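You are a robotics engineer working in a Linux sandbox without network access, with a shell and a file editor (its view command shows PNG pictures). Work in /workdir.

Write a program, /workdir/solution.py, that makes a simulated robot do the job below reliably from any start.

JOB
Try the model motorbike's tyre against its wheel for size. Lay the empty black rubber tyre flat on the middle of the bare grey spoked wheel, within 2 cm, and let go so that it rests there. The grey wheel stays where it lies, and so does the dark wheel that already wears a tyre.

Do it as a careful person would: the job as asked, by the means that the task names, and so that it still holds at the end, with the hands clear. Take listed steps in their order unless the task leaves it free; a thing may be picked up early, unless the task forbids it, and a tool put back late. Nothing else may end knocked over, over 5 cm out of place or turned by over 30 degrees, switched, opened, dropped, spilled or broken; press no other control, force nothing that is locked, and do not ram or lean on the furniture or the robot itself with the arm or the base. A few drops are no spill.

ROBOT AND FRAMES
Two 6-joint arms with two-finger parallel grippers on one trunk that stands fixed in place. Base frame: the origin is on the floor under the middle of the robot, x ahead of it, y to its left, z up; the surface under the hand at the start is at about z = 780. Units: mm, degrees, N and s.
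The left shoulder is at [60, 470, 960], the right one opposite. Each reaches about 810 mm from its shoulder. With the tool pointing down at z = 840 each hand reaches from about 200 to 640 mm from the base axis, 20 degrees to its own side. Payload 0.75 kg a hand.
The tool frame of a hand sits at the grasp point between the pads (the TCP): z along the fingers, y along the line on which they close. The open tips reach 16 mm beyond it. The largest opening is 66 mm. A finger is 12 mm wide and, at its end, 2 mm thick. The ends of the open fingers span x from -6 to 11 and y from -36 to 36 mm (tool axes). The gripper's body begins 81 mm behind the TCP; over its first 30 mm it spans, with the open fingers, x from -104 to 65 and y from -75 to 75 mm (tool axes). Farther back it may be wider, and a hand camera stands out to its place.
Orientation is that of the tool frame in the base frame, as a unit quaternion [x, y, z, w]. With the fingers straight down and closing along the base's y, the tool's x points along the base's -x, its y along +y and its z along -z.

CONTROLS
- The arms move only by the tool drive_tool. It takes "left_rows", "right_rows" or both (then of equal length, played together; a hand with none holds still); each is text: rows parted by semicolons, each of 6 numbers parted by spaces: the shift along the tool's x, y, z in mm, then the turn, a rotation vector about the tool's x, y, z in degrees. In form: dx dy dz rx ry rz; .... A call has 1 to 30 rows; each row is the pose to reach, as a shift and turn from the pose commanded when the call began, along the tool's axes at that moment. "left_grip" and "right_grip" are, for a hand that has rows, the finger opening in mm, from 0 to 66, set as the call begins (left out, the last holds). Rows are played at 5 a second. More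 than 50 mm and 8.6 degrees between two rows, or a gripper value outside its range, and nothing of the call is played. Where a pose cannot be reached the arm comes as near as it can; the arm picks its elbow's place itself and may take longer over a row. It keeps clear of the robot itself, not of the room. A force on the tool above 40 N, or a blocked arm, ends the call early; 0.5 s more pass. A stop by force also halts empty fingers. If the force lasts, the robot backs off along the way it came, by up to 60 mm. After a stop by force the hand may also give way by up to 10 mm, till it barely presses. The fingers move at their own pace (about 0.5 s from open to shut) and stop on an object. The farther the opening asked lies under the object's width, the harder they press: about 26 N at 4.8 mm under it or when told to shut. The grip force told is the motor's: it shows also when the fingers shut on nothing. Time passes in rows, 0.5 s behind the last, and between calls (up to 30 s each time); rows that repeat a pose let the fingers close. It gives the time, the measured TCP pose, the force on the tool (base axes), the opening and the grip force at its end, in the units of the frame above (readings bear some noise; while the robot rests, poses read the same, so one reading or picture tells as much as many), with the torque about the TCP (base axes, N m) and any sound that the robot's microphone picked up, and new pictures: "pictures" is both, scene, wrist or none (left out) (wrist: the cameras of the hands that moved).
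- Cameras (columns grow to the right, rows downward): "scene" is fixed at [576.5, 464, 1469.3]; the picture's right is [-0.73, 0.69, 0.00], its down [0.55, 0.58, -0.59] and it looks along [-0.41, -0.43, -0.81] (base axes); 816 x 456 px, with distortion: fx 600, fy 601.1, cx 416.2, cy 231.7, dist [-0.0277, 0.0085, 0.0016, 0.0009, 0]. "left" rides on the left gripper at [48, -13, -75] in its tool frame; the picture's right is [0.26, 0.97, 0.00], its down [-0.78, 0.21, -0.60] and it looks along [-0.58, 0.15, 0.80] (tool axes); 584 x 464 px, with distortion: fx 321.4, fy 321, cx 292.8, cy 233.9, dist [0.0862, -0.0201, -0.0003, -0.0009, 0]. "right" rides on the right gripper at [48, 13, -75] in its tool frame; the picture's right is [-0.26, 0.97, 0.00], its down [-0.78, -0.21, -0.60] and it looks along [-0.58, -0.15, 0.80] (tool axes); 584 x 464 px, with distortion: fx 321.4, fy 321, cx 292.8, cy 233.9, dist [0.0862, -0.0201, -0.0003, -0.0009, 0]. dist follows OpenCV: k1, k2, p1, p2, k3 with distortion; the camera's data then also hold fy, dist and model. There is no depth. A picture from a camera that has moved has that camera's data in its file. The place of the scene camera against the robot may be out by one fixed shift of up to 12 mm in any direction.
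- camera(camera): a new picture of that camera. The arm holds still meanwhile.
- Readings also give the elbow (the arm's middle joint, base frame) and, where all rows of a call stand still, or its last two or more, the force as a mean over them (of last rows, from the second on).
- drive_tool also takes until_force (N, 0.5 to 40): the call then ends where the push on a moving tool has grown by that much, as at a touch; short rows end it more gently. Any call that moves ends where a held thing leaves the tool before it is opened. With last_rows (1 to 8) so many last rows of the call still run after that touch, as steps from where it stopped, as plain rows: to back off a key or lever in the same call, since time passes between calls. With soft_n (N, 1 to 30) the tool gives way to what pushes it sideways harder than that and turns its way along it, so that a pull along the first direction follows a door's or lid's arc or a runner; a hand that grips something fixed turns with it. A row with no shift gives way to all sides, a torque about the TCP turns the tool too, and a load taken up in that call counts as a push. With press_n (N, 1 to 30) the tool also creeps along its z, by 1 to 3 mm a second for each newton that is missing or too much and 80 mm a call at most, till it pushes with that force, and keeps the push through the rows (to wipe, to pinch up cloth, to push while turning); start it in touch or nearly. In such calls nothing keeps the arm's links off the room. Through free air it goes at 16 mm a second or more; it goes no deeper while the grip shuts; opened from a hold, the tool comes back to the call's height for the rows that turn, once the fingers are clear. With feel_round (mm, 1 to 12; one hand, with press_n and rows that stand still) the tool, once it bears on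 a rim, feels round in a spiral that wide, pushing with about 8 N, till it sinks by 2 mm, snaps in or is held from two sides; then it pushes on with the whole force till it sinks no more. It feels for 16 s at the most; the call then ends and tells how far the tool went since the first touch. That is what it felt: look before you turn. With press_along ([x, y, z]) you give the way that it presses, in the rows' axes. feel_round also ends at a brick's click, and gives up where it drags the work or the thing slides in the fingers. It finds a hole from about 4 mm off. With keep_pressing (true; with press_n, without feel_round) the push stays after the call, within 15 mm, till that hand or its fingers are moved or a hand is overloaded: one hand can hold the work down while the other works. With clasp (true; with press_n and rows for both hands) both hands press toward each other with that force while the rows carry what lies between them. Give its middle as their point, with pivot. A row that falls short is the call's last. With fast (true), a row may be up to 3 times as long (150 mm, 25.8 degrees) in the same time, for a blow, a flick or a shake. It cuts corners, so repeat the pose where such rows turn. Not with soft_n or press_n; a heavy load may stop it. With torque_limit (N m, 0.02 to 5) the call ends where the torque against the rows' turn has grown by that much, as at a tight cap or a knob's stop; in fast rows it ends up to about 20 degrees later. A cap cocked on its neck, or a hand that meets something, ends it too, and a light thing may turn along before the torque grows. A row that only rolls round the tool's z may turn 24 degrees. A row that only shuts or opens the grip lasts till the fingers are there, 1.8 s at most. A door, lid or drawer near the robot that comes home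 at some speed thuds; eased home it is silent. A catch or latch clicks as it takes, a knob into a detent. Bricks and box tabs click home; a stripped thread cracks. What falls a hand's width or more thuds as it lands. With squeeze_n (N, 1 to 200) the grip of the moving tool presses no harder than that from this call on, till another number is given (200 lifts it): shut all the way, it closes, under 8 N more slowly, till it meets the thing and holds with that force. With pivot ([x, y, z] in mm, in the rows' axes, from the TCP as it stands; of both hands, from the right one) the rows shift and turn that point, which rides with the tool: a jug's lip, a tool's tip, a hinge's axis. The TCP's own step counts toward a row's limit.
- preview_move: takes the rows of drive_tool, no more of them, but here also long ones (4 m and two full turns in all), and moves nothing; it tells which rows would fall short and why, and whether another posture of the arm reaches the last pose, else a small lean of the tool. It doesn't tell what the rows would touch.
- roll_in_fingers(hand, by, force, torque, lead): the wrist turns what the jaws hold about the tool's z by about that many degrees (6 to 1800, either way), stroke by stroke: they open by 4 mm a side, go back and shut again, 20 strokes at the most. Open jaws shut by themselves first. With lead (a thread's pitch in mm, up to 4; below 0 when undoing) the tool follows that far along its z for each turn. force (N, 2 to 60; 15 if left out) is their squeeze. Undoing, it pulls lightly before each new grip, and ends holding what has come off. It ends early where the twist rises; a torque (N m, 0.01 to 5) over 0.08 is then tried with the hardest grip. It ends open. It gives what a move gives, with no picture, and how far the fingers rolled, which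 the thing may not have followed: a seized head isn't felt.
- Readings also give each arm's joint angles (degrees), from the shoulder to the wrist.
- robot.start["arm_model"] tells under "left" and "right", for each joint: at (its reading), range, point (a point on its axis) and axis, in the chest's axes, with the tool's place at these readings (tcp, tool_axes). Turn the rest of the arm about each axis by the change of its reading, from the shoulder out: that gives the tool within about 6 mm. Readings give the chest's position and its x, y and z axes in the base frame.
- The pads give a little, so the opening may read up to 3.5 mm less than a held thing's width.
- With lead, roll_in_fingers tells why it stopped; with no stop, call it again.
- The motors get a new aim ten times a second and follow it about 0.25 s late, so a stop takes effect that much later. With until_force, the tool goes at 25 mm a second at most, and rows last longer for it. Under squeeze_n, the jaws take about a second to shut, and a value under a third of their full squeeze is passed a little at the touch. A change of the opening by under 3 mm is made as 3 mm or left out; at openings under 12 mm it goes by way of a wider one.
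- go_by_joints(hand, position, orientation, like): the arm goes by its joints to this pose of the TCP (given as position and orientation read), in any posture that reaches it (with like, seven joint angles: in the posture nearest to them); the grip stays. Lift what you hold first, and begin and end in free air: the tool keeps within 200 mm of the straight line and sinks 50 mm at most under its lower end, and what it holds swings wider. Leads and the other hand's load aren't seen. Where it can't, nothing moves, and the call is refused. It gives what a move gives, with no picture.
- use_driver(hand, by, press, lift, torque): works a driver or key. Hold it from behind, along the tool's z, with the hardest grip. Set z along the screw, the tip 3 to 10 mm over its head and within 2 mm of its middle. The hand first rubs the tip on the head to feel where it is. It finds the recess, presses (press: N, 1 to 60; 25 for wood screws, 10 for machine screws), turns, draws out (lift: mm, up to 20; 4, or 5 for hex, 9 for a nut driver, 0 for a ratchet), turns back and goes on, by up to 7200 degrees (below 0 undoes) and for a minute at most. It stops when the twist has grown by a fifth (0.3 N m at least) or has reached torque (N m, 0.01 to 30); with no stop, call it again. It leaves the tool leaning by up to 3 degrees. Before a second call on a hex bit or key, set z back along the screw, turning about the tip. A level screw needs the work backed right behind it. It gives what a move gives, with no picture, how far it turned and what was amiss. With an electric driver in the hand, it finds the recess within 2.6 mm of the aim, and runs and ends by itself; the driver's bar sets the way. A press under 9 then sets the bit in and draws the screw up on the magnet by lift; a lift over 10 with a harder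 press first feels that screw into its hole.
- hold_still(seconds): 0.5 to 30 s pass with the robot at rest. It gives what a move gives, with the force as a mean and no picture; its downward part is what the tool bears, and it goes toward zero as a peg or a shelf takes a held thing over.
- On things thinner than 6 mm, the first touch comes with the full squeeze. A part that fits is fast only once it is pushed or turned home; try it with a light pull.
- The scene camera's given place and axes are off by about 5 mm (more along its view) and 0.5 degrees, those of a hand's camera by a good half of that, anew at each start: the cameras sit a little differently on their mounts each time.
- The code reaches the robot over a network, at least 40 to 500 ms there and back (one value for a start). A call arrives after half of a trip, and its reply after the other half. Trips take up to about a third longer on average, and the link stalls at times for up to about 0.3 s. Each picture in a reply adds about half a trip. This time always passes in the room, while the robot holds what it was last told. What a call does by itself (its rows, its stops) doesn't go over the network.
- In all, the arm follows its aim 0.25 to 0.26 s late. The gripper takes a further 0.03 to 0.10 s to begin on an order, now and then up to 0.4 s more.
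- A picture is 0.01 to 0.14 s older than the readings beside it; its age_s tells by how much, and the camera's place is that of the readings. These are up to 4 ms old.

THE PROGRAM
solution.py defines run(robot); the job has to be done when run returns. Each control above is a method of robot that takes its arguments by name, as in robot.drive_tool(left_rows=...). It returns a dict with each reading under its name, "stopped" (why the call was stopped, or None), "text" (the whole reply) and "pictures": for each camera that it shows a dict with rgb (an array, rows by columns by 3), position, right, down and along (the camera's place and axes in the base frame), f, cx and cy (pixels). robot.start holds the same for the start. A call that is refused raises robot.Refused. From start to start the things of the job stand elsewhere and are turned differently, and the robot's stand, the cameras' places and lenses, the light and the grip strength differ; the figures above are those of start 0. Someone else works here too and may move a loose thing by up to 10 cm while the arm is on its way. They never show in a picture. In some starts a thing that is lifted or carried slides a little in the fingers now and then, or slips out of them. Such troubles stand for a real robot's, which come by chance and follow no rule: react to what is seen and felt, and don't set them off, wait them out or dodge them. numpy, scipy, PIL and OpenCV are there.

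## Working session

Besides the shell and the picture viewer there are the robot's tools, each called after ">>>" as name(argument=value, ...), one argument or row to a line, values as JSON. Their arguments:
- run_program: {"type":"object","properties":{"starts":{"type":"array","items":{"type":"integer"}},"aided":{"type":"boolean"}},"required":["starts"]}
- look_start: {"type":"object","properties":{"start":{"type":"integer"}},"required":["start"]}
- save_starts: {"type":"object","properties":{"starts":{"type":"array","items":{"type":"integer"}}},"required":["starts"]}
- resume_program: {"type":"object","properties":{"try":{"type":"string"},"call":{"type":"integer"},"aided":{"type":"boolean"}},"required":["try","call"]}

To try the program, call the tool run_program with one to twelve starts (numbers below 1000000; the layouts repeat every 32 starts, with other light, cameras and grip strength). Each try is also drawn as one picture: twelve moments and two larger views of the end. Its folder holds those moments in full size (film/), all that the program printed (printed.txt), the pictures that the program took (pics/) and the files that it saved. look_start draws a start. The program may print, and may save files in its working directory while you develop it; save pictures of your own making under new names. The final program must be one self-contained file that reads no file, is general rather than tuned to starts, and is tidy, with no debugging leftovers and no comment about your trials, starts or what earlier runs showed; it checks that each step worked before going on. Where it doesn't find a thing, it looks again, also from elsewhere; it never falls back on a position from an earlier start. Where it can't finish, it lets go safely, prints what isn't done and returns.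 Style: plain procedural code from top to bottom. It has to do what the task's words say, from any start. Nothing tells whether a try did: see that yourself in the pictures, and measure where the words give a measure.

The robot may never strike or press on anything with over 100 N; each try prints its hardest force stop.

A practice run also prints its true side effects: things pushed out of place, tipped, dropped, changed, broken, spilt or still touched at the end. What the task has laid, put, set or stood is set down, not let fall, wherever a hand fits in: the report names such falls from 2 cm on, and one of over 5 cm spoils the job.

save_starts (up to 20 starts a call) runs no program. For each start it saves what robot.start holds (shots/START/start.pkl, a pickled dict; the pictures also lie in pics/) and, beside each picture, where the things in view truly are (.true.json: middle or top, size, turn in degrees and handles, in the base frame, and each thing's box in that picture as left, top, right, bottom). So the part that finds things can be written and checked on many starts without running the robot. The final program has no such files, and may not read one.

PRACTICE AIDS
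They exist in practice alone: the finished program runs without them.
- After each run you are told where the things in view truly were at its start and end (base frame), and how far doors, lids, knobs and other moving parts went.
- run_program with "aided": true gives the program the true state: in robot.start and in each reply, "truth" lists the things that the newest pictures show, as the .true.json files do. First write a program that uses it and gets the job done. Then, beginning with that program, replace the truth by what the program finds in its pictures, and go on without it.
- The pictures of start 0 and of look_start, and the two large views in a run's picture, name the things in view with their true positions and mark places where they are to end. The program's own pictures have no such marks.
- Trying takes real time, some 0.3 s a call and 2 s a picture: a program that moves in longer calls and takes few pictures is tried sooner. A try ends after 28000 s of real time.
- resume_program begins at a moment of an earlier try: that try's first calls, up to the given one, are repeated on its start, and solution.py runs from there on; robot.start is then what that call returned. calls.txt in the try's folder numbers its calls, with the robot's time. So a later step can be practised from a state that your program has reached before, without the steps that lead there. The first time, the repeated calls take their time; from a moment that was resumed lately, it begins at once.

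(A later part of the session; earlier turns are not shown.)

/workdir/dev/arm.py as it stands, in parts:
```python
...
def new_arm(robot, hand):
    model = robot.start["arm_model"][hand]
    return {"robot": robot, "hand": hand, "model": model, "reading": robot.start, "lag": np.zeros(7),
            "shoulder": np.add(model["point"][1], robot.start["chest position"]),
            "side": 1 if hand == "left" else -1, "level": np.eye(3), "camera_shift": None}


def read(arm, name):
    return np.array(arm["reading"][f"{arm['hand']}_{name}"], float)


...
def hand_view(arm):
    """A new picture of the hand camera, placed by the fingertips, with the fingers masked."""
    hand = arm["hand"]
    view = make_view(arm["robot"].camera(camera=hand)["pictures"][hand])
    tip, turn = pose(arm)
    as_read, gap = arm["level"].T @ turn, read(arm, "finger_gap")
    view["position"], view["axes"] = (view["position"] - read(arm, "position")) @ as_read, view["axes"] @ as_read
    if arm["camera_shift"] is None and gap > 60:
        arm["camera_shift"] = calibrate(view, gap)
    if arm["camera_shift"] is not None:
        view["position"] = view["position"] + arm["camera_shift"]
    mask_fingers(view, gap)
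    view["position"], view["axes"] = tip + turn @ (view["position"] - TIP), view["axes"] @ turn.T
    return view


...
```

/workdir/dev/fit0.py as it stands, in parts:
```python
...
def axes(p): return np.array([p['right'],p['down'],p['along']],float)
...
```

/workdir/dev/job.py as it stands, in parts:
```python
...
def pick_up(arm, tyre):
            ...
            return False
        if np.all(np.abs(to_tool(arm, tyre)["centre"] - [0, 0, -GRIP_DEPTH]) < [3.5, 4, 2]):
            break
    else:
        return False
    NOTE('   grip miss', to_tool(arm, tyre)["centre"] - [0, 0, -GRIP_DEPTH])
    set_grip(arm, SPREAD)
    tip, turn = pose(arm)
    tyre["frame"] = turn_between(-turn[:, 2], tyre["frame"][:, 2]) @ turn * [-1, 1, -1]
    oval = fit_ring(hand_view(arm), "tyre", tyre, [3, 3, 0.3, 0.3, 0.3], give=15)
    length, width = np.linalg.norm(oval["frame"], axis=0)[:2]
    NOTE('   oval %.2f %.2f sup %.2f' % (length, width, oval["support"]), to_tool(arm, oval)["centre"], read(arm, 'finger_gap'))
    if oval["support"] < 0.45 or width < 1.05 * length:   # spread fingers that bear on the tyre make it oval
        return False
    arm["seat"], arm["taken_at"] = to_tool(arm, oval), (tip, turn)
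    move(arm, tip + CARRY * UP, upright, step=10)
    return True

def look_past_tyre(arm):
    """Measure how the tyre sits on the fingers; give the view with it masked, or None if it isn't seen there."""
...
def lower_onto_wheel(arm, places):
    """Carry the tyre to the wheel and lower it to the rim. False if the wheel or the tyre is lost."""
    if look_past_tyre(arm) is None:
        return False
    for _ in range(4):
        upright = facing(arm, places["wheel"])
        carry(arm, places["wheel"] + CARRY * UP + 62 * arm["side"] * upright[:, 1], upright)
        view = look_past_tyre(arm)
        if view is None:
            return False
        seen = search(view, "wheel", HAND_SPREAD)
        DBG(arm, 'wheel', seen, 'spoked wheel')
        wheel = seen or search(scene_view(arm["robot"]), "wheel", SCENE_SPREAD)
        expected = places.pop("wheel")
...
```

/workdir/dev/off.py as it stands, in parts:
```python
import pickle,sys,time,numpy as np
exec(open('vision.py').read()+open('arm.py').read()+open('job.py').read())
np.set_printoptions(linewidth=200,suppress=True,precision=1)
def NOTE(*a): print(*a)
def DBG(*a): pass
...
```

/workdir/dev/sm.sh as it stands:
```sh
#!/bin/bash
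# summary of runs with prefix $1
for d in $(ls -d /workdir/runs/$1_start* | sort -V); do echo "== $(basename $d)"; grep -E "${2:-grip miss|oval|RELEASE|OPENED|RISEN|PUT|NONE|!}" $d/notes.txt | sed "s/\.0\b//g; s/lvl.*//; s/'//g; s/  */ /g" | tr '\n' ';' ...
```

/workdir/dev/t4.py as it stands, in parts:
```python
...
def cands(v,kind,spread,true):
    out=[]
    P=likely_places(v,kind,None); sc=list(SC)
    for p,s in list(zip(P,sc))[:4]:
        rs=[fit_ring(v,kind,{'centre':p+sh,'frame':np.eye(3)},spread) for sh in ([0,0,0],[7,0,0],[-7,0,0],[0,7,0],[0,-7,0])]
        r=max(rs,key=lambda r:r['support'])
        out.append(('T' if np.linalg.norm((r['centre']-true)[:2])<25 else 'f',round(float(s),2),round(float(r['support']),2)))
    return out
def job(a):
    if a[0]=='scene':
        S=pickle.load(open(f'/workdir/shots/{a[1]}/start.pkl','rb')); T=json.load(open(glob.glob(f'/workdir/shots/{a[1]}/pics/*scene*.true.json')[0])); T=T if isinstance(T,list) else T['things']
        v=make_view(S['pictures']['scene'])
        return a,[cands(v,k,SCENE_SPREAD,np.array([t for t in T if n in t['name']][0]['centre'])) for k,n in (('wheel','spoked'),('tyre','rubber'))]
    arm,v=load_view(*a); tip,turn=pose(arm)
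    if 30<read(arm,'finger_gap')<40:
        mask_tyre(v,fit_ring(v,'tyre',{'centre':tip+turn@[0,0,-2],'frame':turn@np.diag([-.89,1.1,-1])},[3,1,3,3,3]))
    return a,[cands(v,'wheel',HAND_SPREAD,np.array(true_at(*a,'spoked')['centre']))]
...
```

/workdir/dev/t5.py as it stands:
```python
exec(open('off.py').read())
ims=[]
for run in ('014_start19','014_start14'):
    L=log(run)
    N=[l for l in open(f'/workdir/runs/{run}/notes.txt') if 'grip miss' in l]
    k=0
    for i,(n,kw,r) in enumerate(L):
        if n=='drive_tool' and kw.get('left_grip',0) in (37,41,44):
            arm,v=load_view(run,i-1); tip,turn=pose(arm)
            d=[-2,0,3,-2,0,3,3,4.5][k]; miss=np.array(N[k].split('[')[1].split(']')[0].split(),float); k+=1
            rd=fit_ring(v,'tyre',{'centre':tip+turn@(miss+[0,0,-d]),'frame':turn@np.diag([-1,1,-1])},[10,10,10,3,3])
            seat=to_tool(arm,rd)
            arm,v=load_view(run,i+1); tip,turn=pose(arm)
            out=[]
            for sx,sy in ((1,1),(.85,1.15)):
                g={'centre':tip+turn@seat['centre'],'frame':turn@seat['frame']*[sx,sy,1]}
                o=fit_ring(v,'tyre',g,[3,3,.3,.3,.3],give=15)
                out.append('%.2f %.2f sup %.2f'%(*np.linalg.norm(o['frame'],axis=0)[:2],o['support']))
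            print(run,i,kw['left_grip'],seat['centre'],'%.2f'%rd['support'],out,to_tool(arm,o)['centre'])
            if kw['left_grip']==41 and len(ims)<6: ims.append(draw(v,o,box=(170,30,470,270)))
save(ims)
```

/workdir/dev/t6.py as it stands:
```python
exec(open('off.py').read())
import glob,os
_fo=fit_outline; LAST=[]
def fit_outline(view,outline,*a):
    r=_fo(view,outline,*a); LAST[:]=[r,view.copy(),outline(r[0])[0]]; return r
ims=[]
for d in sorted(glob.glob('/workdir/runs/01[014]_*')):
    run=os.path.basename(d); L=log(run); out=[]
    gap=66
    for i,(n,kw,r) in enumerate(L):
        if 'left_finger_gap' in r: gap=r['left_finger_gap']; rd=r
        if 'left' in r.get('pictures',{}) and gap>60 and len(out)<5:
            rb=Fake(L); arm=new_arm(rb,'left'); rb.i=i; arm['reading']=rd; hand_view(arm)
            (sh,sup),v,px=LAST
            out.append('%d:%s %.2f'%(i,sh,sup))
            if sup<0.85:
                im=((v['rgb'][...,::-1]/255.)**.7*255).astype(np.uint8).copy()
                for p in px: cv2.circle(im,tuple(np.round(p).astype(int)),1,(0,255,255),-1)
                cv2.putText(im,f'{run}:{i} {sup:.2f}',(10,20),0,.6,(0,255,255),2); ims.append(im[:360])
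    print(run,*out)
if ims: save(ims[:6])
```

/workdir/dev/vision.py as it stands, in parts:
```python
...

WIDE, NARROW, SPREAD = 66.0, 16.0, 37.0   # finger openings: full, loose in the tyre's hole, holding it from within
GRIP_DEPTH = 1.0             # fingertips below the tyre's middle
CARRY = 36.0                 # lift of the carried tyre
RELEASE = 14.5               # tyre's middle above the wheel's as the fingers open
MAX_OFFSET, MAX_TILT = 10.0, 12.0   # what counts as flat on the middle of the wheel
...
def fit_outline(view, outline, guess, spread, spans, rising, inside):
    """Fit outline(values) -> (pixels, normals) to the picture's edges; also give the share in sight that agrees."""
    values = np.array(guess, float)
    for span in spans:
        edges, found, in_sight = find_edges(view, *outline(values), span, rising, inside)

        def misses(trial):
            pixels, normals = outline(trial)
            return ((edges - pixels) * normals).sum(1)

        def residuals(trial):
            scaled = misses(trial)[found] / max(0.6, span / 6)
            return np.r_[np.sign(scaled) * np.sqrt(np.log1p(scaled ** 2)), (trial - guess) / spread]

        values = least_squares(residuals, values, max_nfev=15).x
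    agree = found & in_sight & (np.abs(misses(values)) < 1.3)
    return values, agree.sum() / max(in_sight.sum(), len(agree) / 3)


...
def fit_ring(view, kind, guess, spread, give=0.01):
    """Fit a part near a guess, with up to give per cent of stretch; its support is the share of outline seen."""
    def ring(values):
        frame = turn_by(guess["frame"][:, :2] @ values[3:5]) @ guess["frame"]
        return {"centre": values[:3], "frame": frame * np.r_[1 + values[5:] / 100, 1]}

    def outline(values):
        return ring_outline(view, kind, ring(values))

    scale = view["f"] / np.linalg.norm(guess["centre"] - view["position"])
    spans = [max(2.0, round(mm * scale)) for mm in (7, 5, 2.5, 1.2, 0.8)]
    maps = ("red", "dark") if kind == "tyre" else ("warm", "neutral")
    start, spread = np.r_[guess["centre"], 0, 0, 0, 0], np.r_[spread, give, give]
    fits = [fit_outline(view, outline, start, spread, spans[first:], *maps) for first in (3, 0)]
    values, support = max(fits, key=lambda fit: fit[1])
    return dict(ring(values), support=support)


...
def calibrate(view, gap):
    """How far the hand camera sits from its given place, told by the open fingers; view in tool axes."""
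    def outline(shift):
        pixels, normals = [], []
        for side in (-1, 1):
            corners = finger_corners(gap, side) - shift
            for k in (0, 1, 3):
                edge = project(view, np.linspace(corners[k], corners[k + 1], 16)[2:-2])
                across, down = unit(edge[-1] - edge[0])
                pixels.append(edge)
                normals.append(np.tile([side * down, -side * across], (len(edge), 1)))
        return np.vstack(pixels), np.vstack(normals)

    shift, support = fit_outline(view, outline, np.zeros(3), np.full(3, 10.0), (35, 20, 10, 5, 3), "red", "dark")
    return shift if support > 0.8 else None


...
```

View /workdir/pics/w.png

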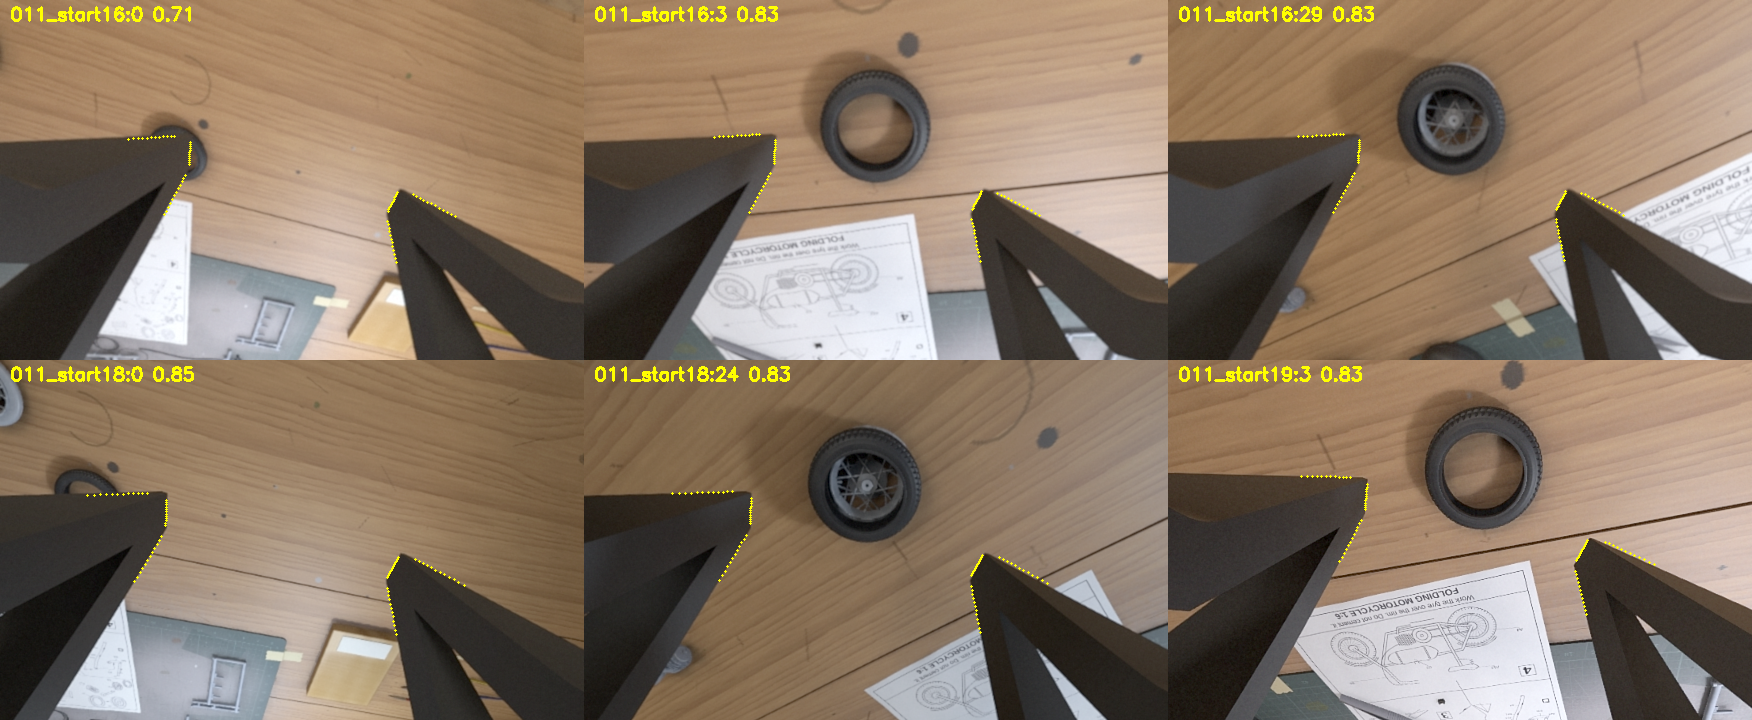

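```bash
cd /workdir/dev && mkdir -p v3 && cp vision.py arm.py job.py v3/ && python3 - <<'E'
import re
def sub(f,a,b):
    s=open(f).read(); assert s.count(a)==1,(f,a,s.count(a)); open(f,'w').write(s.replace(a,b))
sub('vision.py','WIDE, NARROW, SPREAD = 66.0, 16.0, 37.0','WIDE, NARROW, SPREAD = 66.0, 16.0, 41.0')
sub('vision.py','GRIP_DEPTH = 1.0 ','OVAL = [0.85, 1.15, 1.0]     # shape of the tyre on the spread fingers\nGRIP_DEPTH = 2.0 ')
sub('vision.py','(np.abs(misses(values)) < 1.3)','(np.abs(misses(values)) < 0.65 * spans[-1])')
sub('vision.py','(7, 5, 2.5, 1.2, 0.8)','(7, 5, 2.5, 1.4, 0.9)')
sub('vision.py','''    shift, support = fit_outline(view, outline, np.zeros(3), np.full(3, 10.0), (35, 20, 10, 5, 3), "red", "dark")
    return shift if support > 0.8 else None
''','''    return fit_outline(view, outline, np.zeros(3), np.full(3, 10.0), (35, 20, 10, 5, 3), "red", "dark")
''')
sub('vision.py','"""How far the hand camera sits from its given place, told by the open fingers; view in tool axes."""','"""How far the open fingers show the hand camera to be off its given place, and the support; view in tool axes."""')
sub('arm.py','"camera_shift": None}','"calibration": (np.zeros(3), 0.5)}')
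sub('arm.py','''    if arm["camera_shift"] is None and gap > 60:
        arm["camera_shift"] = calibrate(view, gap)
    if arm["camera_shift"] is not None:
        view["position"] = view["position"] + arm["camera_shift"]
''','''    if gap > WIDE - 6:
        arm["calibration"] = max(arm["calibration"], calibrate(view, gap), key=lambda fit: fit[1])
        NOTE('   calib', arm["calibration"][0], '%.2f' % arm["calibration"][1])
    view["position"] = view["position"] + arm["calibration"][0]
''')
sub('job.py','''@ turn * [-1, 1, -1]
''','''@ turn * [-1, 1, -1] * OVAL
''')
sub('job.py','''    if look_past_tyre(arm) is None:
        return False
    for _ in range(4):
''','''    seat = arm["seat"]["centre"]
    if look_past_tyre(arm) is None or np.linalg.norm(arm["seat"]["centre"] - seat) > MAX_SLIDE:
        return False
    for _ in range(4):
''')
sub('vision.py','RELEASE = 14.5 ','MAX_SLIDE = 5.0              # a tyre that slides more as it is lifted is gripped anew\nRELEASE = 14.5 ')
E
sed -i "s/(sh,sup),v,px=LAST/(sh,sup),v,px=LAST/" t6.py; python3 t6.py | cut -c1-150; python3 t5.py | cut -c1-170; sed -i "s/if 30<read(arm,'finger_gap')<40/if 30<read(arm,'finger_gap')<44/" t4.py; python3 t4.py | cut -c1-600
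```

```text
   calib [ 3.7  0.7 -3.1] 0.94
   calib [ 4.7  1.4 -3.4] 1.00
   calib [ 4.2  1.1 -2.5] 1.00
010_start10 0:[ 3.7  0.7 -3.1] 0.94 3:[ 4.7  1.4 -3.4] 1.00 32:[ 4.2  1.1 -2.5] 1.00
   calib [ 2.6  1.9 -2.2] 1.00
   calib [ 3.   2.6 -2. ] 1.00
   calib [ 3.2  3.  -1.9] 1.00
010_start11 0:[ 2.6  1.9 -2.2] 1.00 3:[ 3.   2.6 -2. ] 1.00 24:[ 3.2  3.  -1.9] 1.00
   calib [-3.8  2.7 -0.3] 1.00
   calib [-3.5  3.1 -0.4] 0.99
   calib [-3.3  2.9 -0.4] 0.99
   calib [-3.1  2.7 -0.6] 0.89
010_start12 0:[-3.8  2.7 -0.3] 1.00 3:[-3.5  3.1 -0.4] 0.99 37:[-3.3  2.9 -0.4] 0.99 67:[-3.1  2.7 -0.6] 0.89
   calib [ 0.7 -2.7 -0.6] 0.96
   calib [ 0.5 -2.4 -0.8] 1.00
   calib [ 0.3 -2.4 -0.7] 1.00
   calib [ 0.2 -1.3 -0.2] 1.00
010_start13 0:[ 0.7 -2.7 -0.6] 0.96 3:[ 0.5 -2.4 -0.8] 1.00 27:[ 0.3 -2.4 -0.7] 1.00 48:[ 0.2 -1.3 -0.2] 1.00
   calib [-1.5 -1.4  1.2] 0.99
   calib [-1.2 -1.4  1.3] 1.00
   calib [-0.8 -1.5  1.2] 0.99
010_start14 0:[-1.5 -1.4  1.2] 0.99 3:[-1.2 -1.4  1.3] 1.00 42:[-0.8 -1.5  1.2] 0.99
   calib [-5.2  0.6  3.2] 0.94
   calib [-5.2  0.6  3.4] 0.97
   calib [-6.   0.5  3.9] 0.97
   calib [-5.1  0.2  3.3] 0.99
   calib [-4.7  0.1  3.5] 1.00
010_start8 0:[-5.2  0.6  3.2] 0.94 3:[-5.2  0.6  3.4] 0.97 37:[-6.   0.5  3.9] 0.97 71:[-5.1  0.2  3.3] 0.99 105:[-4.7  0.1  3.5] 1.00
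   calib [-1.5 -1.4  1.2] 0.99
   calib [-0.7 -1.1  1.5] 1.00
   calib [-1.  -1.1  1.2] 1.00
011_start14 0:[-1.5 -1.4  1.2] 0.99 3:[-0.7 -1.1  1.5] 1.00 24:[-1.  -1.1  1.2] 1.00
   calib [ 3.5  5.9 -2.8] 0.89
   calib [ 3.3  5.3 -2.9] 0.99
   calib [ 3.2  5.3 -2.9] 1.00
011_start15 0:[ 3.5  5.9 -2.8] 0.89 3:[ 3.3  5.3 -2.9] 0.99 27:[ 3.2  5.3 -2.9] 1.00
   calib [ 1.5  0.5 -1.7] 0.76
   calib [ 1.7  0.4 -2.4] 1.00
   calib [ 1.7  0.3 -2.2] 0.88
011_start16 0:[ 1.5  0.5 -1.7] 0.76 3:[ 1.7  0.4 -2.4] 1.00 29:[ 1.7  0.3 -2.2] 0.88
   calib [ 1.1 -1.3 -4.2] 1.00
   calib [ 1.3 -0.4 -4.3] 1.00
011_start17 0:[ 1.1 -1.3 -4.2] 1.00 3:[ 1.3 -0.4 -4.3] 1.00
   calib [-1.   4.2  8.3] 0.93
   calib [-0.9  4.1  7.5] 1.00
   calib [-1.   3.6  7.2] 0.92
011_start18 0:[-1.   4.2  8.3] 0.93 3:[-0.9  4.1  7.5] 1.00 24:[-1.   3.6  7.2] 0.92
   calib [-5.6 -3.7  2. ] 0.99
   calib [-6.  -3.6  1.9] 0.88
   calib [-6.1 -3.7  1.6] 0.88
   calib [-6.6 -3.6  1.8] 0.88
011_start19 0:[-5.6 -3.7  2. ] 0.99 3:[-6.  -3.6  1.9] 0.88 25:[-6.1 -3.7  1.6] 0.88 47:[-6.6 -3.6  1.8] 0.88
   calib [-5.2  0.6  3.2] 0.94
   calib [-5.1  0.4  3.1] 0.97
   calib [-5.5  0.1  4. ] 0.82
011_start8 0:[-5.2  0.6  3.2] 0.94 3:[-5.1  0.4  3.1] 0.97 24:[-5.5  0.1  4. ] 0.82
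   calib [-1.5 -1.4  1.2] 0.99
   calib [-0.7 -1.1  1.5] 1.00
   calib [-1.2 -1.5  1.4] 1.00
   calib [-1.2 -1.   1.5] 1.00
   calib [-1.2 -1.3  1.3] 1.00
014_start14 0:[-1.5 -1.4  1.2] 0.99 3:[-0.7 -1.1  1.5] 1.00 27:[-1.2 -1.5  1.4] 1.00 51:[-1.2 -1.   1.5] 1.00 75:[-1.2 -1.3  1.3] 1.00
   calib [-5.6 -3.7  2. ] 0.99
   calib [-6.1 -3.6  1.9] 0.83
   calib [-6.4 -4.2  1.5] 0.88
   calib [-6.1 -3.6  1.6] 0.88
   calib [-6.1 -3.5  1.7] 0.86
014_start19 0:[-5.6 -3.7  2. ] 0.99 3:[-6.1 -3.6  1.9] 0.83 27:[-6.4 -4.2  1.5] 0.88 51:[-6.1 -3.6  1.6] 0.88 75:[-6.1 -3.5  1.7] 0.86
   calib [-6.1 -3.6  1.9] 0.83
   calib [-6.1 -3.6  1.9] 0.83
014_start19 10 41 [-4.7 -4.1  4.6] 0.70 ['0.94 1.16 sup 0.72', '0.94 1.16 sup 0.72'] [-5.2  0.4  4.6]
   calib [-6.1 -3.6  1.9] 0.83
   calib [-6.1 -3.6  1.9] 0.83
014_start19 34 41 [ 1.  -0.3 -0.2] 0.74 ['0.85 1.14 sup 0.68', '0.85 1.14 sup 0.68'] [ 1.2 -0.1 -0.7]
   calib [-6.1 -3.6  1.9] 0.83
   calib [-6.1 -3.6  1.9] 0.83
014_start19 58 41 [ 2.3 -0.8 -1.7] 0.75 ['0.83 1.16 sup 0.73', '0.83 1.16 sup 0.73'] [ 2.1  0.4 -1.8]
   calib [-6.1 -3.6  1.9] 0.83
   calib [-6.1 -3.6  1.9] 0.83
014_start19 82 44 [1.2 0.4 2. ] 0.74 ['0.86 1.15 sup 0.66', '0.86 1.15 sup 0.66'] [1.3 0.6 1.7]
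   calib [-6.1 -3.6  1.9] 0.83
   calib [-6.1 -3.6  1.9] 0.83
014_start19 106 44 [ 1.5  0.7 -0.4] 0.74 ['0.82 1.19 sup 0.70', '0.82 1.20 sup 0.70'] [ 1.5  0.8 -0.6]
   calib [-6.1 -3.6  1.9] 0.83
   calib [-6.1 -3.6  1.9] 0.83
014_start19 130 44 [ 1.9  0.5 -3.7] 0.72 ['0.89 1.16 sup 0.35', '0.78 1.21 sup 0.67'] [ 1.9  0.1 -4. ]
   calib [-6.1 -3.6  1.9] 0.83
   calib [-6.1 -3.6  1.9] 0.83
014_start19 145 37 [ 1.9  0.  -1.2] 0.74 ['0.85 1.09 sup 0.69', '0.85 1.09 sup 0.71'] [ 3.1  0.3 -1.4]
   calib [-6.1 -3.6  1.9] 0.83
   calib [-6.1 -3.6  1.9] 0.83
014_start19 169 41 [ 1.1  0.4 -3.1] 0.71 ['0.83 1.17 sup 0.67', '0.83 1.17 sup 0.67'] [ 1.5  0.7 -3.1]
   calib [-0.7 -1.1  1.5] 1.00
   calib [-0.7 -1.1  1.5] 1.00
014_start14 10 41 [-0.7  0.1  2.1] 0.75 ['0.89 1.13 sup 0.75', '0.89 1.13 sup 0.76'] [-1.   0.3  1.6]
   calib [-0.7 -1.1  1.5] 1.00
   calib [-0.7 -1.1  1.5] 1.00
014_start14 34 41 [-0.2  0.2 -0.9] 0.73 ['0.84 1.16 sup 0.73', '0.84 1.16 sup 0.73'] [ 0.4  0.2 -1.3]
   calib [-0.7 -1.1  1.5] 1.00
   calib [-0.7 -1.1  1.5] 1.00
014_start14 58 41 [-0.2  0.  -3.8] 0.70 ['0.79 1.18 sup 0.67', '0.80 1.19 sup 0.68'] [ 0.8  0.4 -4.1]
   calib [-0.7 -1.1  1.5] 1.00
   calib [-0.7 -1.1  1.5] 1.00
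014_start14 82 44 [-0.3 -0.5  0.5] 0.73 ['0.85 1.18 sup 0.77', '0.85 1.18 sup 0.77'] [-0.5  0.2  0.1]
   calib [-0.7 -1.1  1.5] 1.00
   calib [-0.7 -1.1  1.5] 1.00
014_start14 106 44 [ 0.7  0.2 -0.1] 0.72 ['0.83 1.18 sup 0.75', '0.83 1.18 sup 0.75'] [ 0.5  0.1 -0.5]
   calib [-0.7 -1.1  1.5] 1.00
   calib [-0.7 -1.1  1.5] 1.00
014_start14 130 44 [ 1.1  0.3 -4.6] 0.71 ['0.91 1.18 sup 0.35', '0.77 1.26 sup 0.65'] [ 1.2  0.3 -4.8]
   calib [-0.7 -1.1  1.5] 1.00
   calib [-0.7 -1.1  1.5] 1.00
014_start14 154 37 [ 1.1 -0.5 -4.7] 0.69 ['0.85 1.15 sup 0.69', '0.85 1.15 sup 0.68'] [ 1.1  0.5 -5. ]
   calib [-0.7 -1.1  1.5] 1.00
   calib [-0.7 -1.1  1.5] 1.00
014_start14 178 41 [ 0.3  0.2 -4.9] 0.67 ['0.82 1.22 sup 0.76', '0.82 1.22 sup 0.77'] [ 0.1 -0.1 -5.3]
   calib [ 4.7  1.4 -3.4] 1.00
   calib [ 3.   2.6 -2. ] 1.00
   calib [ 0.5 -2.4 -0.8] 1.00
   calib [-1.2 -1.4  1.3] 1.00
   calib [-5.2  0.6  3.4] 0.97
   calib [-3.5  3.1 -0.4] 0.99
   calib [-1.2 -1.4  1.3] 1.00
   calib [-3.5  3.1 -0.4] 0.99
scene 0 true [] false []
scene 1 true [] false []
('010_start8', 15) [[]]
('010_start10', 15) [[]]
('010_start11', 15) [[]]
('010_start12', 15) [[]]
('010_start13', 15) [[]]
('010_start14', 15) [[]]
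('010_start14', 24) [[]]
('010_start12', 49) [[]]
```

```bash
cd /workdir/dev && sed -i 's/^def NOTE(\*a): print(\*a)/def NOTE(*a): pass/' off.py && sed -i 's/P=likely_places(v,kind,None); sc=list(SC)/P=likely_places(v,kind,None); sc=range(len(P))/' t4.py && python3 t4.py | cut -c1-500; cat vision.py arm.py job.py shim.py > ../solution.py
```

```text
scene 0 true [(0.0, 1.0), (0.0, 1.0), (0.0, 1.0), (0.0, 1.0), (0.0, 1.0), (0.0, 1.0), (0.0, 0.92), (0.0, 1.0), (0.0, 1.0), (0.0, 1.0), (0.0, 1.0), (0.0, 1.0), (0.0, 0.97), (0.0, 0.9), (0.0, 1.0), (0.0, 1.0), (0.0, 1.0), (0.0, 1.0), (0.0, 0.89), (0.0, 1.0)] false [(1.0, 0.72), (2.0, 0.67), (1.0, 0.58), (3.0, 0.55), (2.0, 0.47), (1.0, 0.46), (1.0, 0.46), (2.0, 0.46), (1.0, 0.42), (1.0, 0.42), (1.0, 0.4), (2.0, 0.4)]
scene 1 true [(0.0, 0.96), (0.0, 0.99), (0.0, 0.97), (0.0, 0.89), (0.0, 1.0), (0.0, 0.94), (0.0, 0.93), (0.0, 0.97), (0.0, 0.98), (0.0, 0.91), (0.0, 0.9), (0.0, 0.94), (0.0, 0.89), (0.0, 0.91), (0.0, 0.92), (0.0, 0.99), (0.0, 0.86), (0.0, 0.9), (0.0, 0.9), (0.0, 0.97)] false []
('010_start8', 15) [[('T', 0.0, 1.0)]]
('010_start10', 15) [[('T', 0.0, 1.0), ('f', 1.0, 0.03), ('f', 2.0, 0.31), ('f', 3.0, 0.0)]]
('010_start11', 15) [[('f', 0.0, 0.56), ('T', 1.0, 0.95), ('f', 2.0, 0.54)]]
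('010_start12', 15) [[('T', 0.0, 1.0), ('f', 1.0, 0.29), ('f', 2.0, 0.29)]]
('010_start13', 15) [[('T', 0.0, 1.0), ('f', 1.0, 0.38), ('f', 2.0, 0.38)]]
('010_start14', 15) [[('T', 0.0, 1.0), ('f', 1.0, 0.58)]]
('010_start14', 24) [[('T', 0.0, 1.0), ('f', 1.0, 0.57)]]
('010_start12', 49) [[('T', 0.0, 1.0), ('f', 1.0, 0.38), ('f', 2.0, 0.33)]]
```

>>> run_program(
  starts=[32,33,34,35,36,51],
)

```text
start 32: the program ran to its end; ended at 51 s after 26 calls; force stops 0; side effects: none; picture: runs/015_start32/film.png
truly, at the start (base frame, mm): black rubber tyre middle [440.0, 250.0, 787.0]; grey spoked wheel middle [438.0, 141.0, 787.0], turned -16.0 degrees; grey model engine middle [404.0, -42.0, 793.0], turned -90.0 degrees; timer dial middle [575.0, -185.0, 828.0], turned to 0.0 degrees (shut 0.0, open 355.0); black computer mouse middle [630.0, -69.0, 801.0], turned -87.0 degrees; kitchen timer middle [575.0, -185.0, 797.0], turned -90.0 degrees; left mouse button middle [653.0, -50.0, 810.0], turned to -0.0 degrees (shut 0.0, open 2.0); right mouse button middle [656.0, -85.0, 810.0], turned to -0.0 degrees (shut 0.0, open 2.0); scroll wheel middle [662.0, -67.0, 802.0], turned to 0.0 degrees (shut 0.0, open 360.0); steel tweezers middle [654.0, 112.0, 788.0], turned 43.0 degrees; tweezer leg middle [652.0, 102.0, 788.0], turned to -0.0 degrees (shut 0.0, open 6.0); instruction sheet middle [657.0, 175.0, 783.0], its own corners [[502.0, 268.0, 780.0], [517.0, 61.0, 780.0], [811.0, 82.0, 783.0], [796.0, 289.0, 784.0]], 100% lying open; wooden display base middle [610.0, 590.0, 789.0], turned -90.0 degrees; narrow sprue middle [698.0, 407.0, 787.0], turned -90.0 degrees; steel parts dish middle [595.0, -305.0, 801.0], turned -90.0 degrees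; blue sprue nippers middle [759.0, -31.0, 787.0], turned -90.0 degrees
truly, at the end (base frame, mm): black rubber tyre middle [439.0, 138.0, 799.0]; grey spoked wheel middle [439.0, 141.0, 787.0], turned -16.0 degrees; pencil middle [600.0, -425.0, 784.0], turned -2.0 degrees; wooden display base middle [610.0, 590.0, 789.0], turned -90.0 degrees; steel parts dish middle [595.0, -305.0, 801.0], turned -90.0 degrees; timer dial middle [575.0, -185.0, 828.0], turned to 0.0 degrees (shut 0.0, open 355.0); magnifying glass middle [650.0, -550.0, 789.0], turned -20.0 degrees; kitchen timer middle [575.0, -185.0, 797.0], turned -90.0 degrees
truly, parts that move: timer dial turns from 0 (shut) to 355 (open) degrees: 0 at the start, 0 to 0 on the way, 0 at the end; left mouse button turns from 0 (shut) to 2 (open) degrees: -0 at the start, -0 to -0 on the way, -0 at the end; right mouse button turns from 0 (shut) to 2 (open) degrees: -0 at the start, -0 to -0 on the way, -0 at the end; scroll wheel turns from 0 (shut) to 360 (open) degrees: 0 at the start, 0 to 0 on the way, 0 at the end; tweezer leg turns from 0 (shut) to 6 (open) degrees: -0 at the start, -0 to -0 on the way, -0 at the end
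Done: the tyre rests on the wheel, 2 mm from its middle.

start 33: the program ran to its end; ended at 51 s after 25 calls; force stops 0; side effects: none; picture: runs/015_start33/film.png
truly, at the start (base frame, mm): black rubber tyre middle [440.0, 300.0, 787.0]; grey spoked wheel middle [364.0, 80.0, 787.0], turned -103.0 degrees; grey model engine middle [438.0, -31.0, 793.0], turned -90.0 degrees; timer dial middle [575.0, -135.0, 828.0], turned to 0.0 degrees (shut 0.0, open 355.0); kitchen timer middle [575.0, -135.0, 797.0], turned -90.0 degrees; black computer mouse middle [630.0, -19.0, 801.0], turned -87.0 degrees; left mouse button middle [653.0, 0.0, 810.0], turned to -0.0 degrees (shut 0.0, open 2.0); right mouse button middle [656.0, -35.0, 810.0], turned to -0.0 degrees (shut 0.0, open 2.0); scroll wheel middle [662.0, -17.0, 802.0], turned to 0.0 degrees (shut 0.0, open 360.0); steel parts dish middle [595.0, -255.0, 801.0], turned -90.0 degrees; wooden display base middle [610.0, 640.0, 789.0], turned -90.0 degrees; instruction sheet middle [657.0, 225.0, 783.0], its own corners [[502.0, 318.0, 780.0], [517.0, 111.0, 780.0], [811.0, 132.0, 783.0], [796.0, 339.0, 784.0]], 100% lying open; narrow sprue middle [698.0, 457.0, 787.0], turned -90.0 degrees; blue sprue nippers middle [759.0, 19.0, 787.0], turned -90.0 degrees
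truly, at the end (base frame, mm): black rubber tyre middle [367.0, 78.0, 799.0]; grey spoked wheel middle [364.0, 80.0, 787.0], turned -103.0 degrees; pencil middle [600.0, -375.0, 784.0], turned -2.0 degrees; wooden display base middle [610.0, 640.0, 789.0], turned -90.0 degrees; steel parts dish middle [595.0, -255.0, 801.0], turned -90.0 degrees; magnifying glass middle [650.0, -500.0, 789.0], turned -20.0 degrees
truly, parts that move: timer dial turns from 0 (shut) to 355 (open) degrees: 0 at the start, 0 to 0 on the way, 0 at the end; left mouse button turns from 0 (shut) to 2 (open) degrees: -0 at the start, -0 to -0 on the way, -0 at the end; right mouse button turns from 0 (shut) to 2 (open) degrees: -0 at the start, -0 to -0 on the way, -0 at the end; scroll wheel turns from 0 (shut) to 360 (open) degrees: 0 at the start, 0 to 0 on the way, 0 at the end; tweezer leg turns from 0 (shut) to 6 (open) degrees: -0 at the start, -0 to -0 on the way, -0 at the end; nipper handle turns from 0 (shut) to 18 (open) degrees: -0 at the start, -0 to -0 on the way, -0 at the end
Done: the tyre rests on the wheel, 4 mm from its middle.

start 34: the program ran to its end; ended at 40 s after 25 calls; force stops 0; side effects: none; picture: runs/015_start34/film.png
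truly, at the start (base frame, mm): black rubber tyre middle [440.0, 250.0, 787.0]; grey spoked wheel middle [386.0, 168.0, 787.0], turned 121.0 degrees; grey model engine middle [438.0, 14.0, 793.0], turned -90.0 degrees; timer dial middle [575.0, -185.0, 828.0], turned to 0.0 degrees (shut 0.0, open 355.0); kitchen timer middle [575.0, -185.0, 797.0], turned -90.0 degrees; black computer mouse middle [630.0, -69.0, 801.0], turned -87.0 degrees; left mouse button middle [653.0, -50.0, 810.0], turned to -0.0 degrees (shut 0.0, open 2.0); wooden display base middle [610.0, 590.0, 789.0], turned -90.0 degrees; right mouse button middle [656.0, -85.0, 810.0], turned to -0.0 degrees (shut 0.0, open 2.0); scroll wheel middle [662.0, -68.0, 802.0], turned to 0.0 degrees (shut 0.0, open 360.0); steel tweezers middle [654.0, 112.0, 788.0], turned 43.0 degrees; narrow sprue middle [698.0, 407.0, 787.0], turned -90.0 degrees; tweezer leg middle [652.0, 102.0, 788.0], turned to -0.0 degrees (shut 0.0, open 6.0); instruction sheet middle [657.0, 175.0, 783.0], its own corners [[502.0, 268.0, 780.0], [517.0, 61.0, 780.0], [811.0, 82.0, 783.0], [797.0, 289.0, 784.0]], 100% lying open
truly, at the end (base frame, mm): black rubber tyre middle [384.0, 167.0, 799.0]; grey spoked wheel middle [386.0, 168.0, 787.0], turned 121.0 degrees; pencil middle [600.0, -425.0, 784.0], turned -2.0 degrees; steel parts dish middle [595.0, -305.0, 801.0], turned -90.0 degrees; timer dial middle [575.0, -185.0, 828.0], turned to 0.0 degrees (shut 0.0, open 355.0); magnifying glass middle [650.0, -550.0, 789.0], turned -20.0 degrees; kitchen timer middle [575.0, -185.0, 797.0], turned -90.0 degrees
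truly, parts that move: timer dial turns from 0 (shut) to 355 (open) degrees: 0 at the start, 0 to 0 on the way, 0 at the end; left mouse button turns from 0 (shut) to 2 (open) degrees: -0 at the start, -0 to -0 on the way, -0 at the end; right mouse button turns from 0 (shut) to 2 (open) degrees: -0 at the start, -0 to -0 on the way, -0 at the end; scroll wheel turns from 0 (shut) to 360 (open) degrees: 0 at the start, 0 to 0 on the way, 0 at the end; tweezer leg turns from 0 (shut) to 6 (open) degrees: -0 at the start, -0 to -0 on the way, -0 at the end
Done: the tyre rests on the wheel, 1 mm from its middle.

start 35: the program ran to its end; ended at 47 s after 26 calls; force stops 0; side effects: none; picture: runs/015_start35/film.png
truly, at the start (base frame, mm): black rubber tyre middle [440.0, 200.0, 787.0]; grey spoked wheel middle [427.0, 59.0, 787.0], turned 127.0 degrees; grey model engine middle [402.0, -92.0, 793.0], turned -90.0 degrees; wooden display base middle [610.0, 540.0, 789.0], turned -90.0 degrees; narrow sprue middle [698.0, 357.0, 787.0], turned -90.0 degrees; instruction sheet middle [657.0, 125.0, 783.0], its own corners [[502.0, 218.0, 780.0], [517.0, 11.0, 780.0], [811.0, 32.0, 783.0], [797.0, 239.0, 784.0]], 100% lying open; timer dial middle [575.0, -235.0, 828.0], turned to 0.0 degrees (shut 0.0, open 355.0); kitchen timer middle [575.0, -235.0, 797.0], turned -90.0 degrees; black computer mouse middle [630.0, -119.0, 801.0], turned -87.0 degrees; steel tweezers middle [654.0, 62.0, 788.0], turned 43.0 degrees; tweezer leg middle [652.0, 52.0, 788.0], turned to -0.0 degrees (shut 0.0, open 6.0); left mouse button middle [653.0, -100.0, 810.0], turned to -0.0 degrees (shut 0.0, open 2.0); right mouse button middle [656.0,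 -135.0, 810.0], turned to -0.0 degrees (shut 0.0, open 2.0); wooden stirrer middle [557.0, 705.0, 781.0], turned -88.0 degrees; yellow paint brush middle [592.0, 690.0, 782.0], turned -96.0 degrees; scroll wheel middle [662.0, -118.0, 802.0], turned to 0.0 degrees (shut 0.0, open 360.0)
truly, at the end (base frame, mm): black rubber tyre middle [426.0, 60.0, 799.0]; grey spoked wheel middle [427.0, 59.0, 787.0], turned 127.0 degrees; pencil middle [600.0, -475.0, 784.0], turned -2.0 degrees; steel parts dish middle [595.0, -355.0, 801.0], turned -90.0 degrees; wooden display base middle [610.0, 540.0, 789.0], turned -90.0 degrees; timer dial middle [575.0, -235.0, 828.0], turned to 0.0 degrees (shut 0.0, open 355.0); kitchen timer middle [575.0, -235.0, 797.0], turned -90.0 degrees; yellow paint brush middle [592.0, 690.0, 782.0], turned -96.0 degrees; magnifying glass middle [650.0, -600.0, 789.0], turned -20.0 degrees
truly, parts that move: timer dial turns from 0 (shut) to 355 (open) degrees: 0 at the start, 0 to 0 on the way, 0 at the end; tweezer leg turns from 0 (shut) to 6 (open) degrees: -0 at the start, -0 to -0 on the way, -0 at the end; left mouse button turns from 0 (shut) to 2 (open) degrees: -0 at the start, -0 to -0 on the way, -0 at the end; right mouse button turns from 0 (shut) to 2 (open) degrees: -0 at the start, -0 to -0 on the way, -0 at the end; scroll wheel turns from 0 (shut) to 360 (open) degrees: 0 at the start, 0 to 0 on the way, 0 at the end
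Done: the tyre rests on the wheel, 0 mm from its middle.

start 36: the program ran to its end; ended at 50 s after 27 calls; force stops 0; side effects: none; picture: runs/015_start36/film.png
truly, at the start (base frame, mm): black rubber tyre middle [440.0, 200.0, 787.0]; grey spoked wheel middle [381.0, 74.0, 787.0], turned 149.0 degrees; grey model engine middle [317.0, -92.0, 793.0], turned -90.0 degrees; timer dial middle [575.0, -235.0, 828.0], turned to 0.0 degrees (shut 0.0, open 355.0); kitchen timer middle [575.0, -235.0, 797.0], turned -90.0 degrees; black computer mouse middle [630.0, -119.0, 801.0], turned -87.0 degrees; left mouse button middle [653.0, -100.0, 810.0], turned to -0.0 degrees (shut 0.0, open 2.0); right mouse button middle [656.0, -135.0, 810.0], turned to -0.0 degrees (shut 0.0, open 2.0); scroll wheel middle [662.0, -117.0, 802.0], turned to 0.0 degrees (shut 0.0, open 360.0); steel tweezers middle [654.0, 62.0, 788.0], turned 43.0 degrees; tweezer leg middle [652.0, 52.0, 788.0], turned to -0.0 degrees (shut 0.0, open 6.0); wooden display base middle [610.0, 540.0, 789.0], turned -90.0 degrees; instruction sheet middle [657.0, 125.0, 783.0], its own corners [[502.0, 218.0, 780.0], [517.0, 11.0, 780.0], [811.0, 32.0, 783.0], [796.0, 239.0, 784.0]], 100% lying open; narrow sprue middle [698.0, 357.0, 787.0], turned -90.0 degrees; steel parts dish middle [595.0, -355.0, 801.0], turned -90.0 degrees
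truly, at the end (base frame, mm): black rubber tyre middle [383.0, 73.0, 799.0]; grey spoked wheel middle [381.0, 74.0, 787.0], turned 148.0 degrees; pencil middle [600.0, -475.0, 784.0], turned -2.0 degrees; steel parts dish middle [595.0, -355.0, 801.0], turned -90.0 degrees; timer dial middle [575.0, -235.0, 828.0], turned to 0.0 degrees (shut 0.0, open 355.0); kitchen timer middle [575.0, -235.0, 797.0], turned -90.0 degrees; grey model engine middle [317.0, -92.0, 793.0], turned -90.0 degrees; magnifying glass middle [650.0, -600.0, 789.0], turned -20.0 degrees
truly, parts that move: timer dial turns from 0 (shut) to 355 (open) degrees: 0 at the start, 0 to 0 on the way, 0 at the end; left mouse button turns from 0 (shut) to 2 (open) degrees: -0 at the start, -0 to -0 on the way, -0 at the end; right mouse button turns from 0 (shut) to 2 (open) degrees: -0 at the start, -0 to -0 on the way, -0 at the end; scroll wheel turns from 0 (shut) to 360 (open) degrees: 0 at the start, 0 to 0 on the way, 0 at the end; tweezer leg turns from 0 (shut) to 6 (open) degrees: -0 at the start, -0 to -0 on the way, -0 at the end
Done: the tyre rests on the wheel, 2 mm from its middle.

start 51: the program ran to its end; ended at 40 s after 25 calls; force stops 0; side effects: none; picture: runs/015_start51/film.png
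truly, at the start (base frame, mm): black rubber tyre middle [440.0, 200.0, 787.0]; grey spoked wheel middle [340.0, 27.0, 787.0], turned -172.0 degrees; grey model engine middle [438.0, -58.0, 793.0], turned -90.0 degrees; wooden display base middle [610.0, 540.0, 789.0], turned -90.0 degrees; timer dial middle [575.0, -235.0, 828.0], turned to 0.0 degrees (shut 0.0, open 355.0); black computer mouse middle [630.0, -119.0, 801.0], turned -87.0 degrees; narrow sprue middle [698.0, 357.0, 787.0], turned -90.0 degrees; left mouse button middle [653.0, -100.0, 810.0], turned to -0.0 degrees (shut 0.0, open 2.0); kitchen timer middle [575.0, -235.0, 797.0], turned -90.0 degrees; right mouse button middle [656.0, -135.0, 810.0], turned to -0.0 degrees (shut 0.0, open 2.0); steel tweezers middle [654.0, 62.0, 788.0], turned 43.0 degrees; tweezer leg middle [652.0, 52.0, 788.0], turned to -0.0 degrees (shut 0.0, open 6.0); scroll wheel middle [662.0, -118.0, 802.0], turned to 0.0 degrees (shut 0.0, open 360.0); instruction sheet middle [657.0, 125.0, 783.0], its own corners [[502.0, 218.0, 780.0], [517.0, 11.0, 780.0], [811.0, 32.0, 783.0], [797.0, 239.0, 784.0]], 100% lying open
truly, at the end (base frame, mm): black rubber tyre middle [340.0, 25.0, 799.0]; grey spoked wheel middle [339.0, 26.0, 787.0], turned -171.0 degrees; pencil middle [600.0, -475.0, 784.0], turned -2.0 degrees; steel parts dish middle [595.0, -355.0, 801.0], turned -90.0 degrees; timer dial middle [575.0, -235.0, 828.0], turned to 0.0 degrees (shut 0.0, open 355.0); kitchen timer middle [575.0, -235.0, 797.0], turned -90.0 degrees; magnifying glass middle [650.0, -600.0, 789.0], turned -20.0 degrees
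truly, parts that move: timer dial turns from 0 (shut) to 355 (open) degrees: 0 at the start, 0 to 0 on the way, 0 at the end; left mouse button turns from 0 (shut) to 2 (open) degrees: -0 at the start, -0 to -0 on the way, -0 at the end; right mouse button turns from 0 (shut) to 2 (open) degrees: -0 at the start, -0 to -0 on the way, -0 at the end; tweezer leg turns from 0 (shut) to 6 (open) degrees: -0 at the start, -0 to -0 on the way, -0 at the end; scroll wheel turns from 0 (shut) to 360 (open) degrees: 0 at the start, 0 to 0 on the way, 0 at the end
Done: the tyre rests on the wheel, 1 mm from its middle.
```

```bash
cd /workdir/dev && ./sm.sh 015 "calib|grip miss|oval|inhand|PUT|NONE|!|hub"; grep -h -oE "^[0-9]+ (hover|h40|h18|h-2|held|wheel[0-9]*) .*sup [0-9.]+" ../runs/015_*/notes.txt | awk '{print $2,$NF}' | sort | awk '{a[$1]=a[$1]" "$2} END{for(k in a)print k,a[k]}'
```

```text
== 015_start32
 calib [ 3.3 1.1 -3.5] 1.00; hub 15.8 contrast 0.37 neutral 0.01 tilt 3; grip miss [ 1.8 -0.9 0.3]; oval 0.84 1.14 sup 0.71 [ 1.5 -0.2 -2.1] 38.2; inhand [ 1.6 -0.2 -2.9] [-4.2 -1.2] 38.4; inhand [ 1.6 0.1 -2.6] [-4.5 -1.1] 38.4; inhand [ 1.6 0.3 -2.3] [-4.3 -0.9] 38.4; inhand [ 2.1 0.2 -2. ] [-3.5 -1.1] 38.4; calib [ 3.3 1.1 -3.5] 1.00; hub 2.2 contrast 1.80 neutral 0.90 tilt 4;
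== 015_start33
 calib [-0.8 -0.6 1.7] 0.99; hub 15.8 contrast 0.34 neutral 0.00 tilt 2; grip miss [-0. -0.3 -0. ]; oval 0.85 1.17 sup 0.78 [-0.1 0.2 -3.3] 38.5; inhand [-0.2 -0. -3.2] [-3. -3.] 38.9; inhand [-0.3 0.4 -4.1] [-2.6 -1.8] 38.9; inhand [-0.1 0.5 -3.4] [-3.9 -2.8] 38.9; inhand [ 0.2 0.3 -4. ] [-4.4 -2.8] 38.9; calib [-0.8 -0.6 1.7] 0.99; hub 4.5 contrast 1.79 neutral 0.92 tilt 5;
== 015_start34
 calib [ 3.2 2.3 -2.4] 1.00; hub 15.8 contrast 0.20 neutral 0.00 tilt 2; grip miss [ 1.1 -0.4 0.2]; oval 0.84 1.15 sup 0.70 [ 1.4 -0.4 -2. ] 38.1; inhand [ 1.2 -0.6 -2.5] [-3.4 0.6] 38.1; inhand [ 1.4 -0.6 -3.1] [-3.6 1.5] 38.1; inhand [ 1.3 -0.8 -3. ] [-3.8 1.8] 38.1; inhand [ 1.2 -0.2 -2. ] [-3.1 0.5] 38.1; calib [ 3.2 2.3 -2.4] 1.00; hub 1 contrast 1.59 neutral 0.86 tilt 2;
== 015_start35
 calib [ 3.4 -0.1 -3. ] 1.00; hub 15.8 contrast 0.34 neutral 0.00 tilt 5; grip miss [ 1.3 -0.5 -0.2]; oval 0.83 1.15 sup 0.74 [ 1.2 -0. -3.6] 38.3; inhand [ 1.2 0.3 -3.5] [-5.7 -0.8] 38.6; inhand [ 1.1 0. -4. ] [-5.8 -2.1] 38.6; inhand [ 1.1 0.1 -3.3] [-5.4 -1. ] 38.6; inhand [ 1.3 0.2 -3.1] [-4.9 -1.3] 38.6; calib [ 3.4 -0.1 -3. ] 1.00; hub 0 contrast 1.74 neutral 0.90 tilt 1;
== 015_start36
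 calib [3.1 1.5 2.4] 1.00; hub 15.8 contrast 0.28 neutral 0.00 tilt 3; grip miss [ 2.4 -0.6 1.8]; oval 0.84 1.13 sup 0.73 [2.4 0.1 0.9] 39.2; inhand [ 2.4 -0.2 -0.3] [-2.9 0.3] 39.2; inhand [ 2.4 -0.1 -0.6] [-3.1 0.9] 39.2; inhand [ 2.2 -0.8 0. ] [-2.2 0.5] 39.2; inhand [ 2.5 -0.3 0.2] [-2. 0.5] 39.2; calib [3.1 1.5 2.4] 1.00; hub 2.2 contrast 1.83 neutral 0.92 tilt 4;
== 015_start51
 calib [0.6 3.3 2.4] 1.00; hub 15.8 contrast 0.29 neutral 0.00 tilt 6; grip miss [ 1.1 1.3 -1.6]; oval 0.83 1.17 sup 0.76 [ 1.2 0.3 -4. ] 38; inhand [ 1.1 0. -3.9] [-5.9 -1.9] 38.6; inhand [ 1.2 -0.1 -4.5] [-6.2 -2.4] 38.6; inhand [ 1. -0. -4.4] [-6.3 -2.4] 38.6; inhand [ 1.1 -0.1 -4.6] [-6.3 -2.6] 38.6; calib [0.6 3.3 2.4] 1.00; hub 1.4 contrast 1.63 neutral 0.91 tilt 5;
h18  0.89 0.89 0.89 0.90 0.91 0.91
wheel  0.93 1.00 1.00 1.00 1.00 1.00
h-2  0.69 0.69 0.70 0.70 0.76 0.76 0.78
wheel34  0.48 1.00 1.00 1.00 1.00 1.00
wheel26  0.98 1.00 1.00 1.00 1.00 1.00
hover  0.69 0.72 0.75 0.77 0.78 0.81 0.92 0.93 0.94 0.94 0.95 0.96
held  0.71 0.73 0.74 0.74 0.75 0.75 0.77 0.77 0.78 0.78 0.78 0.78 0.78 0.80 0.80 0.80 0.82 0.85 0.85 0.85 0.86 0.86 0.86 0.87
h40  0.90 0.91 0.92 0.92 0.93 0.93
```

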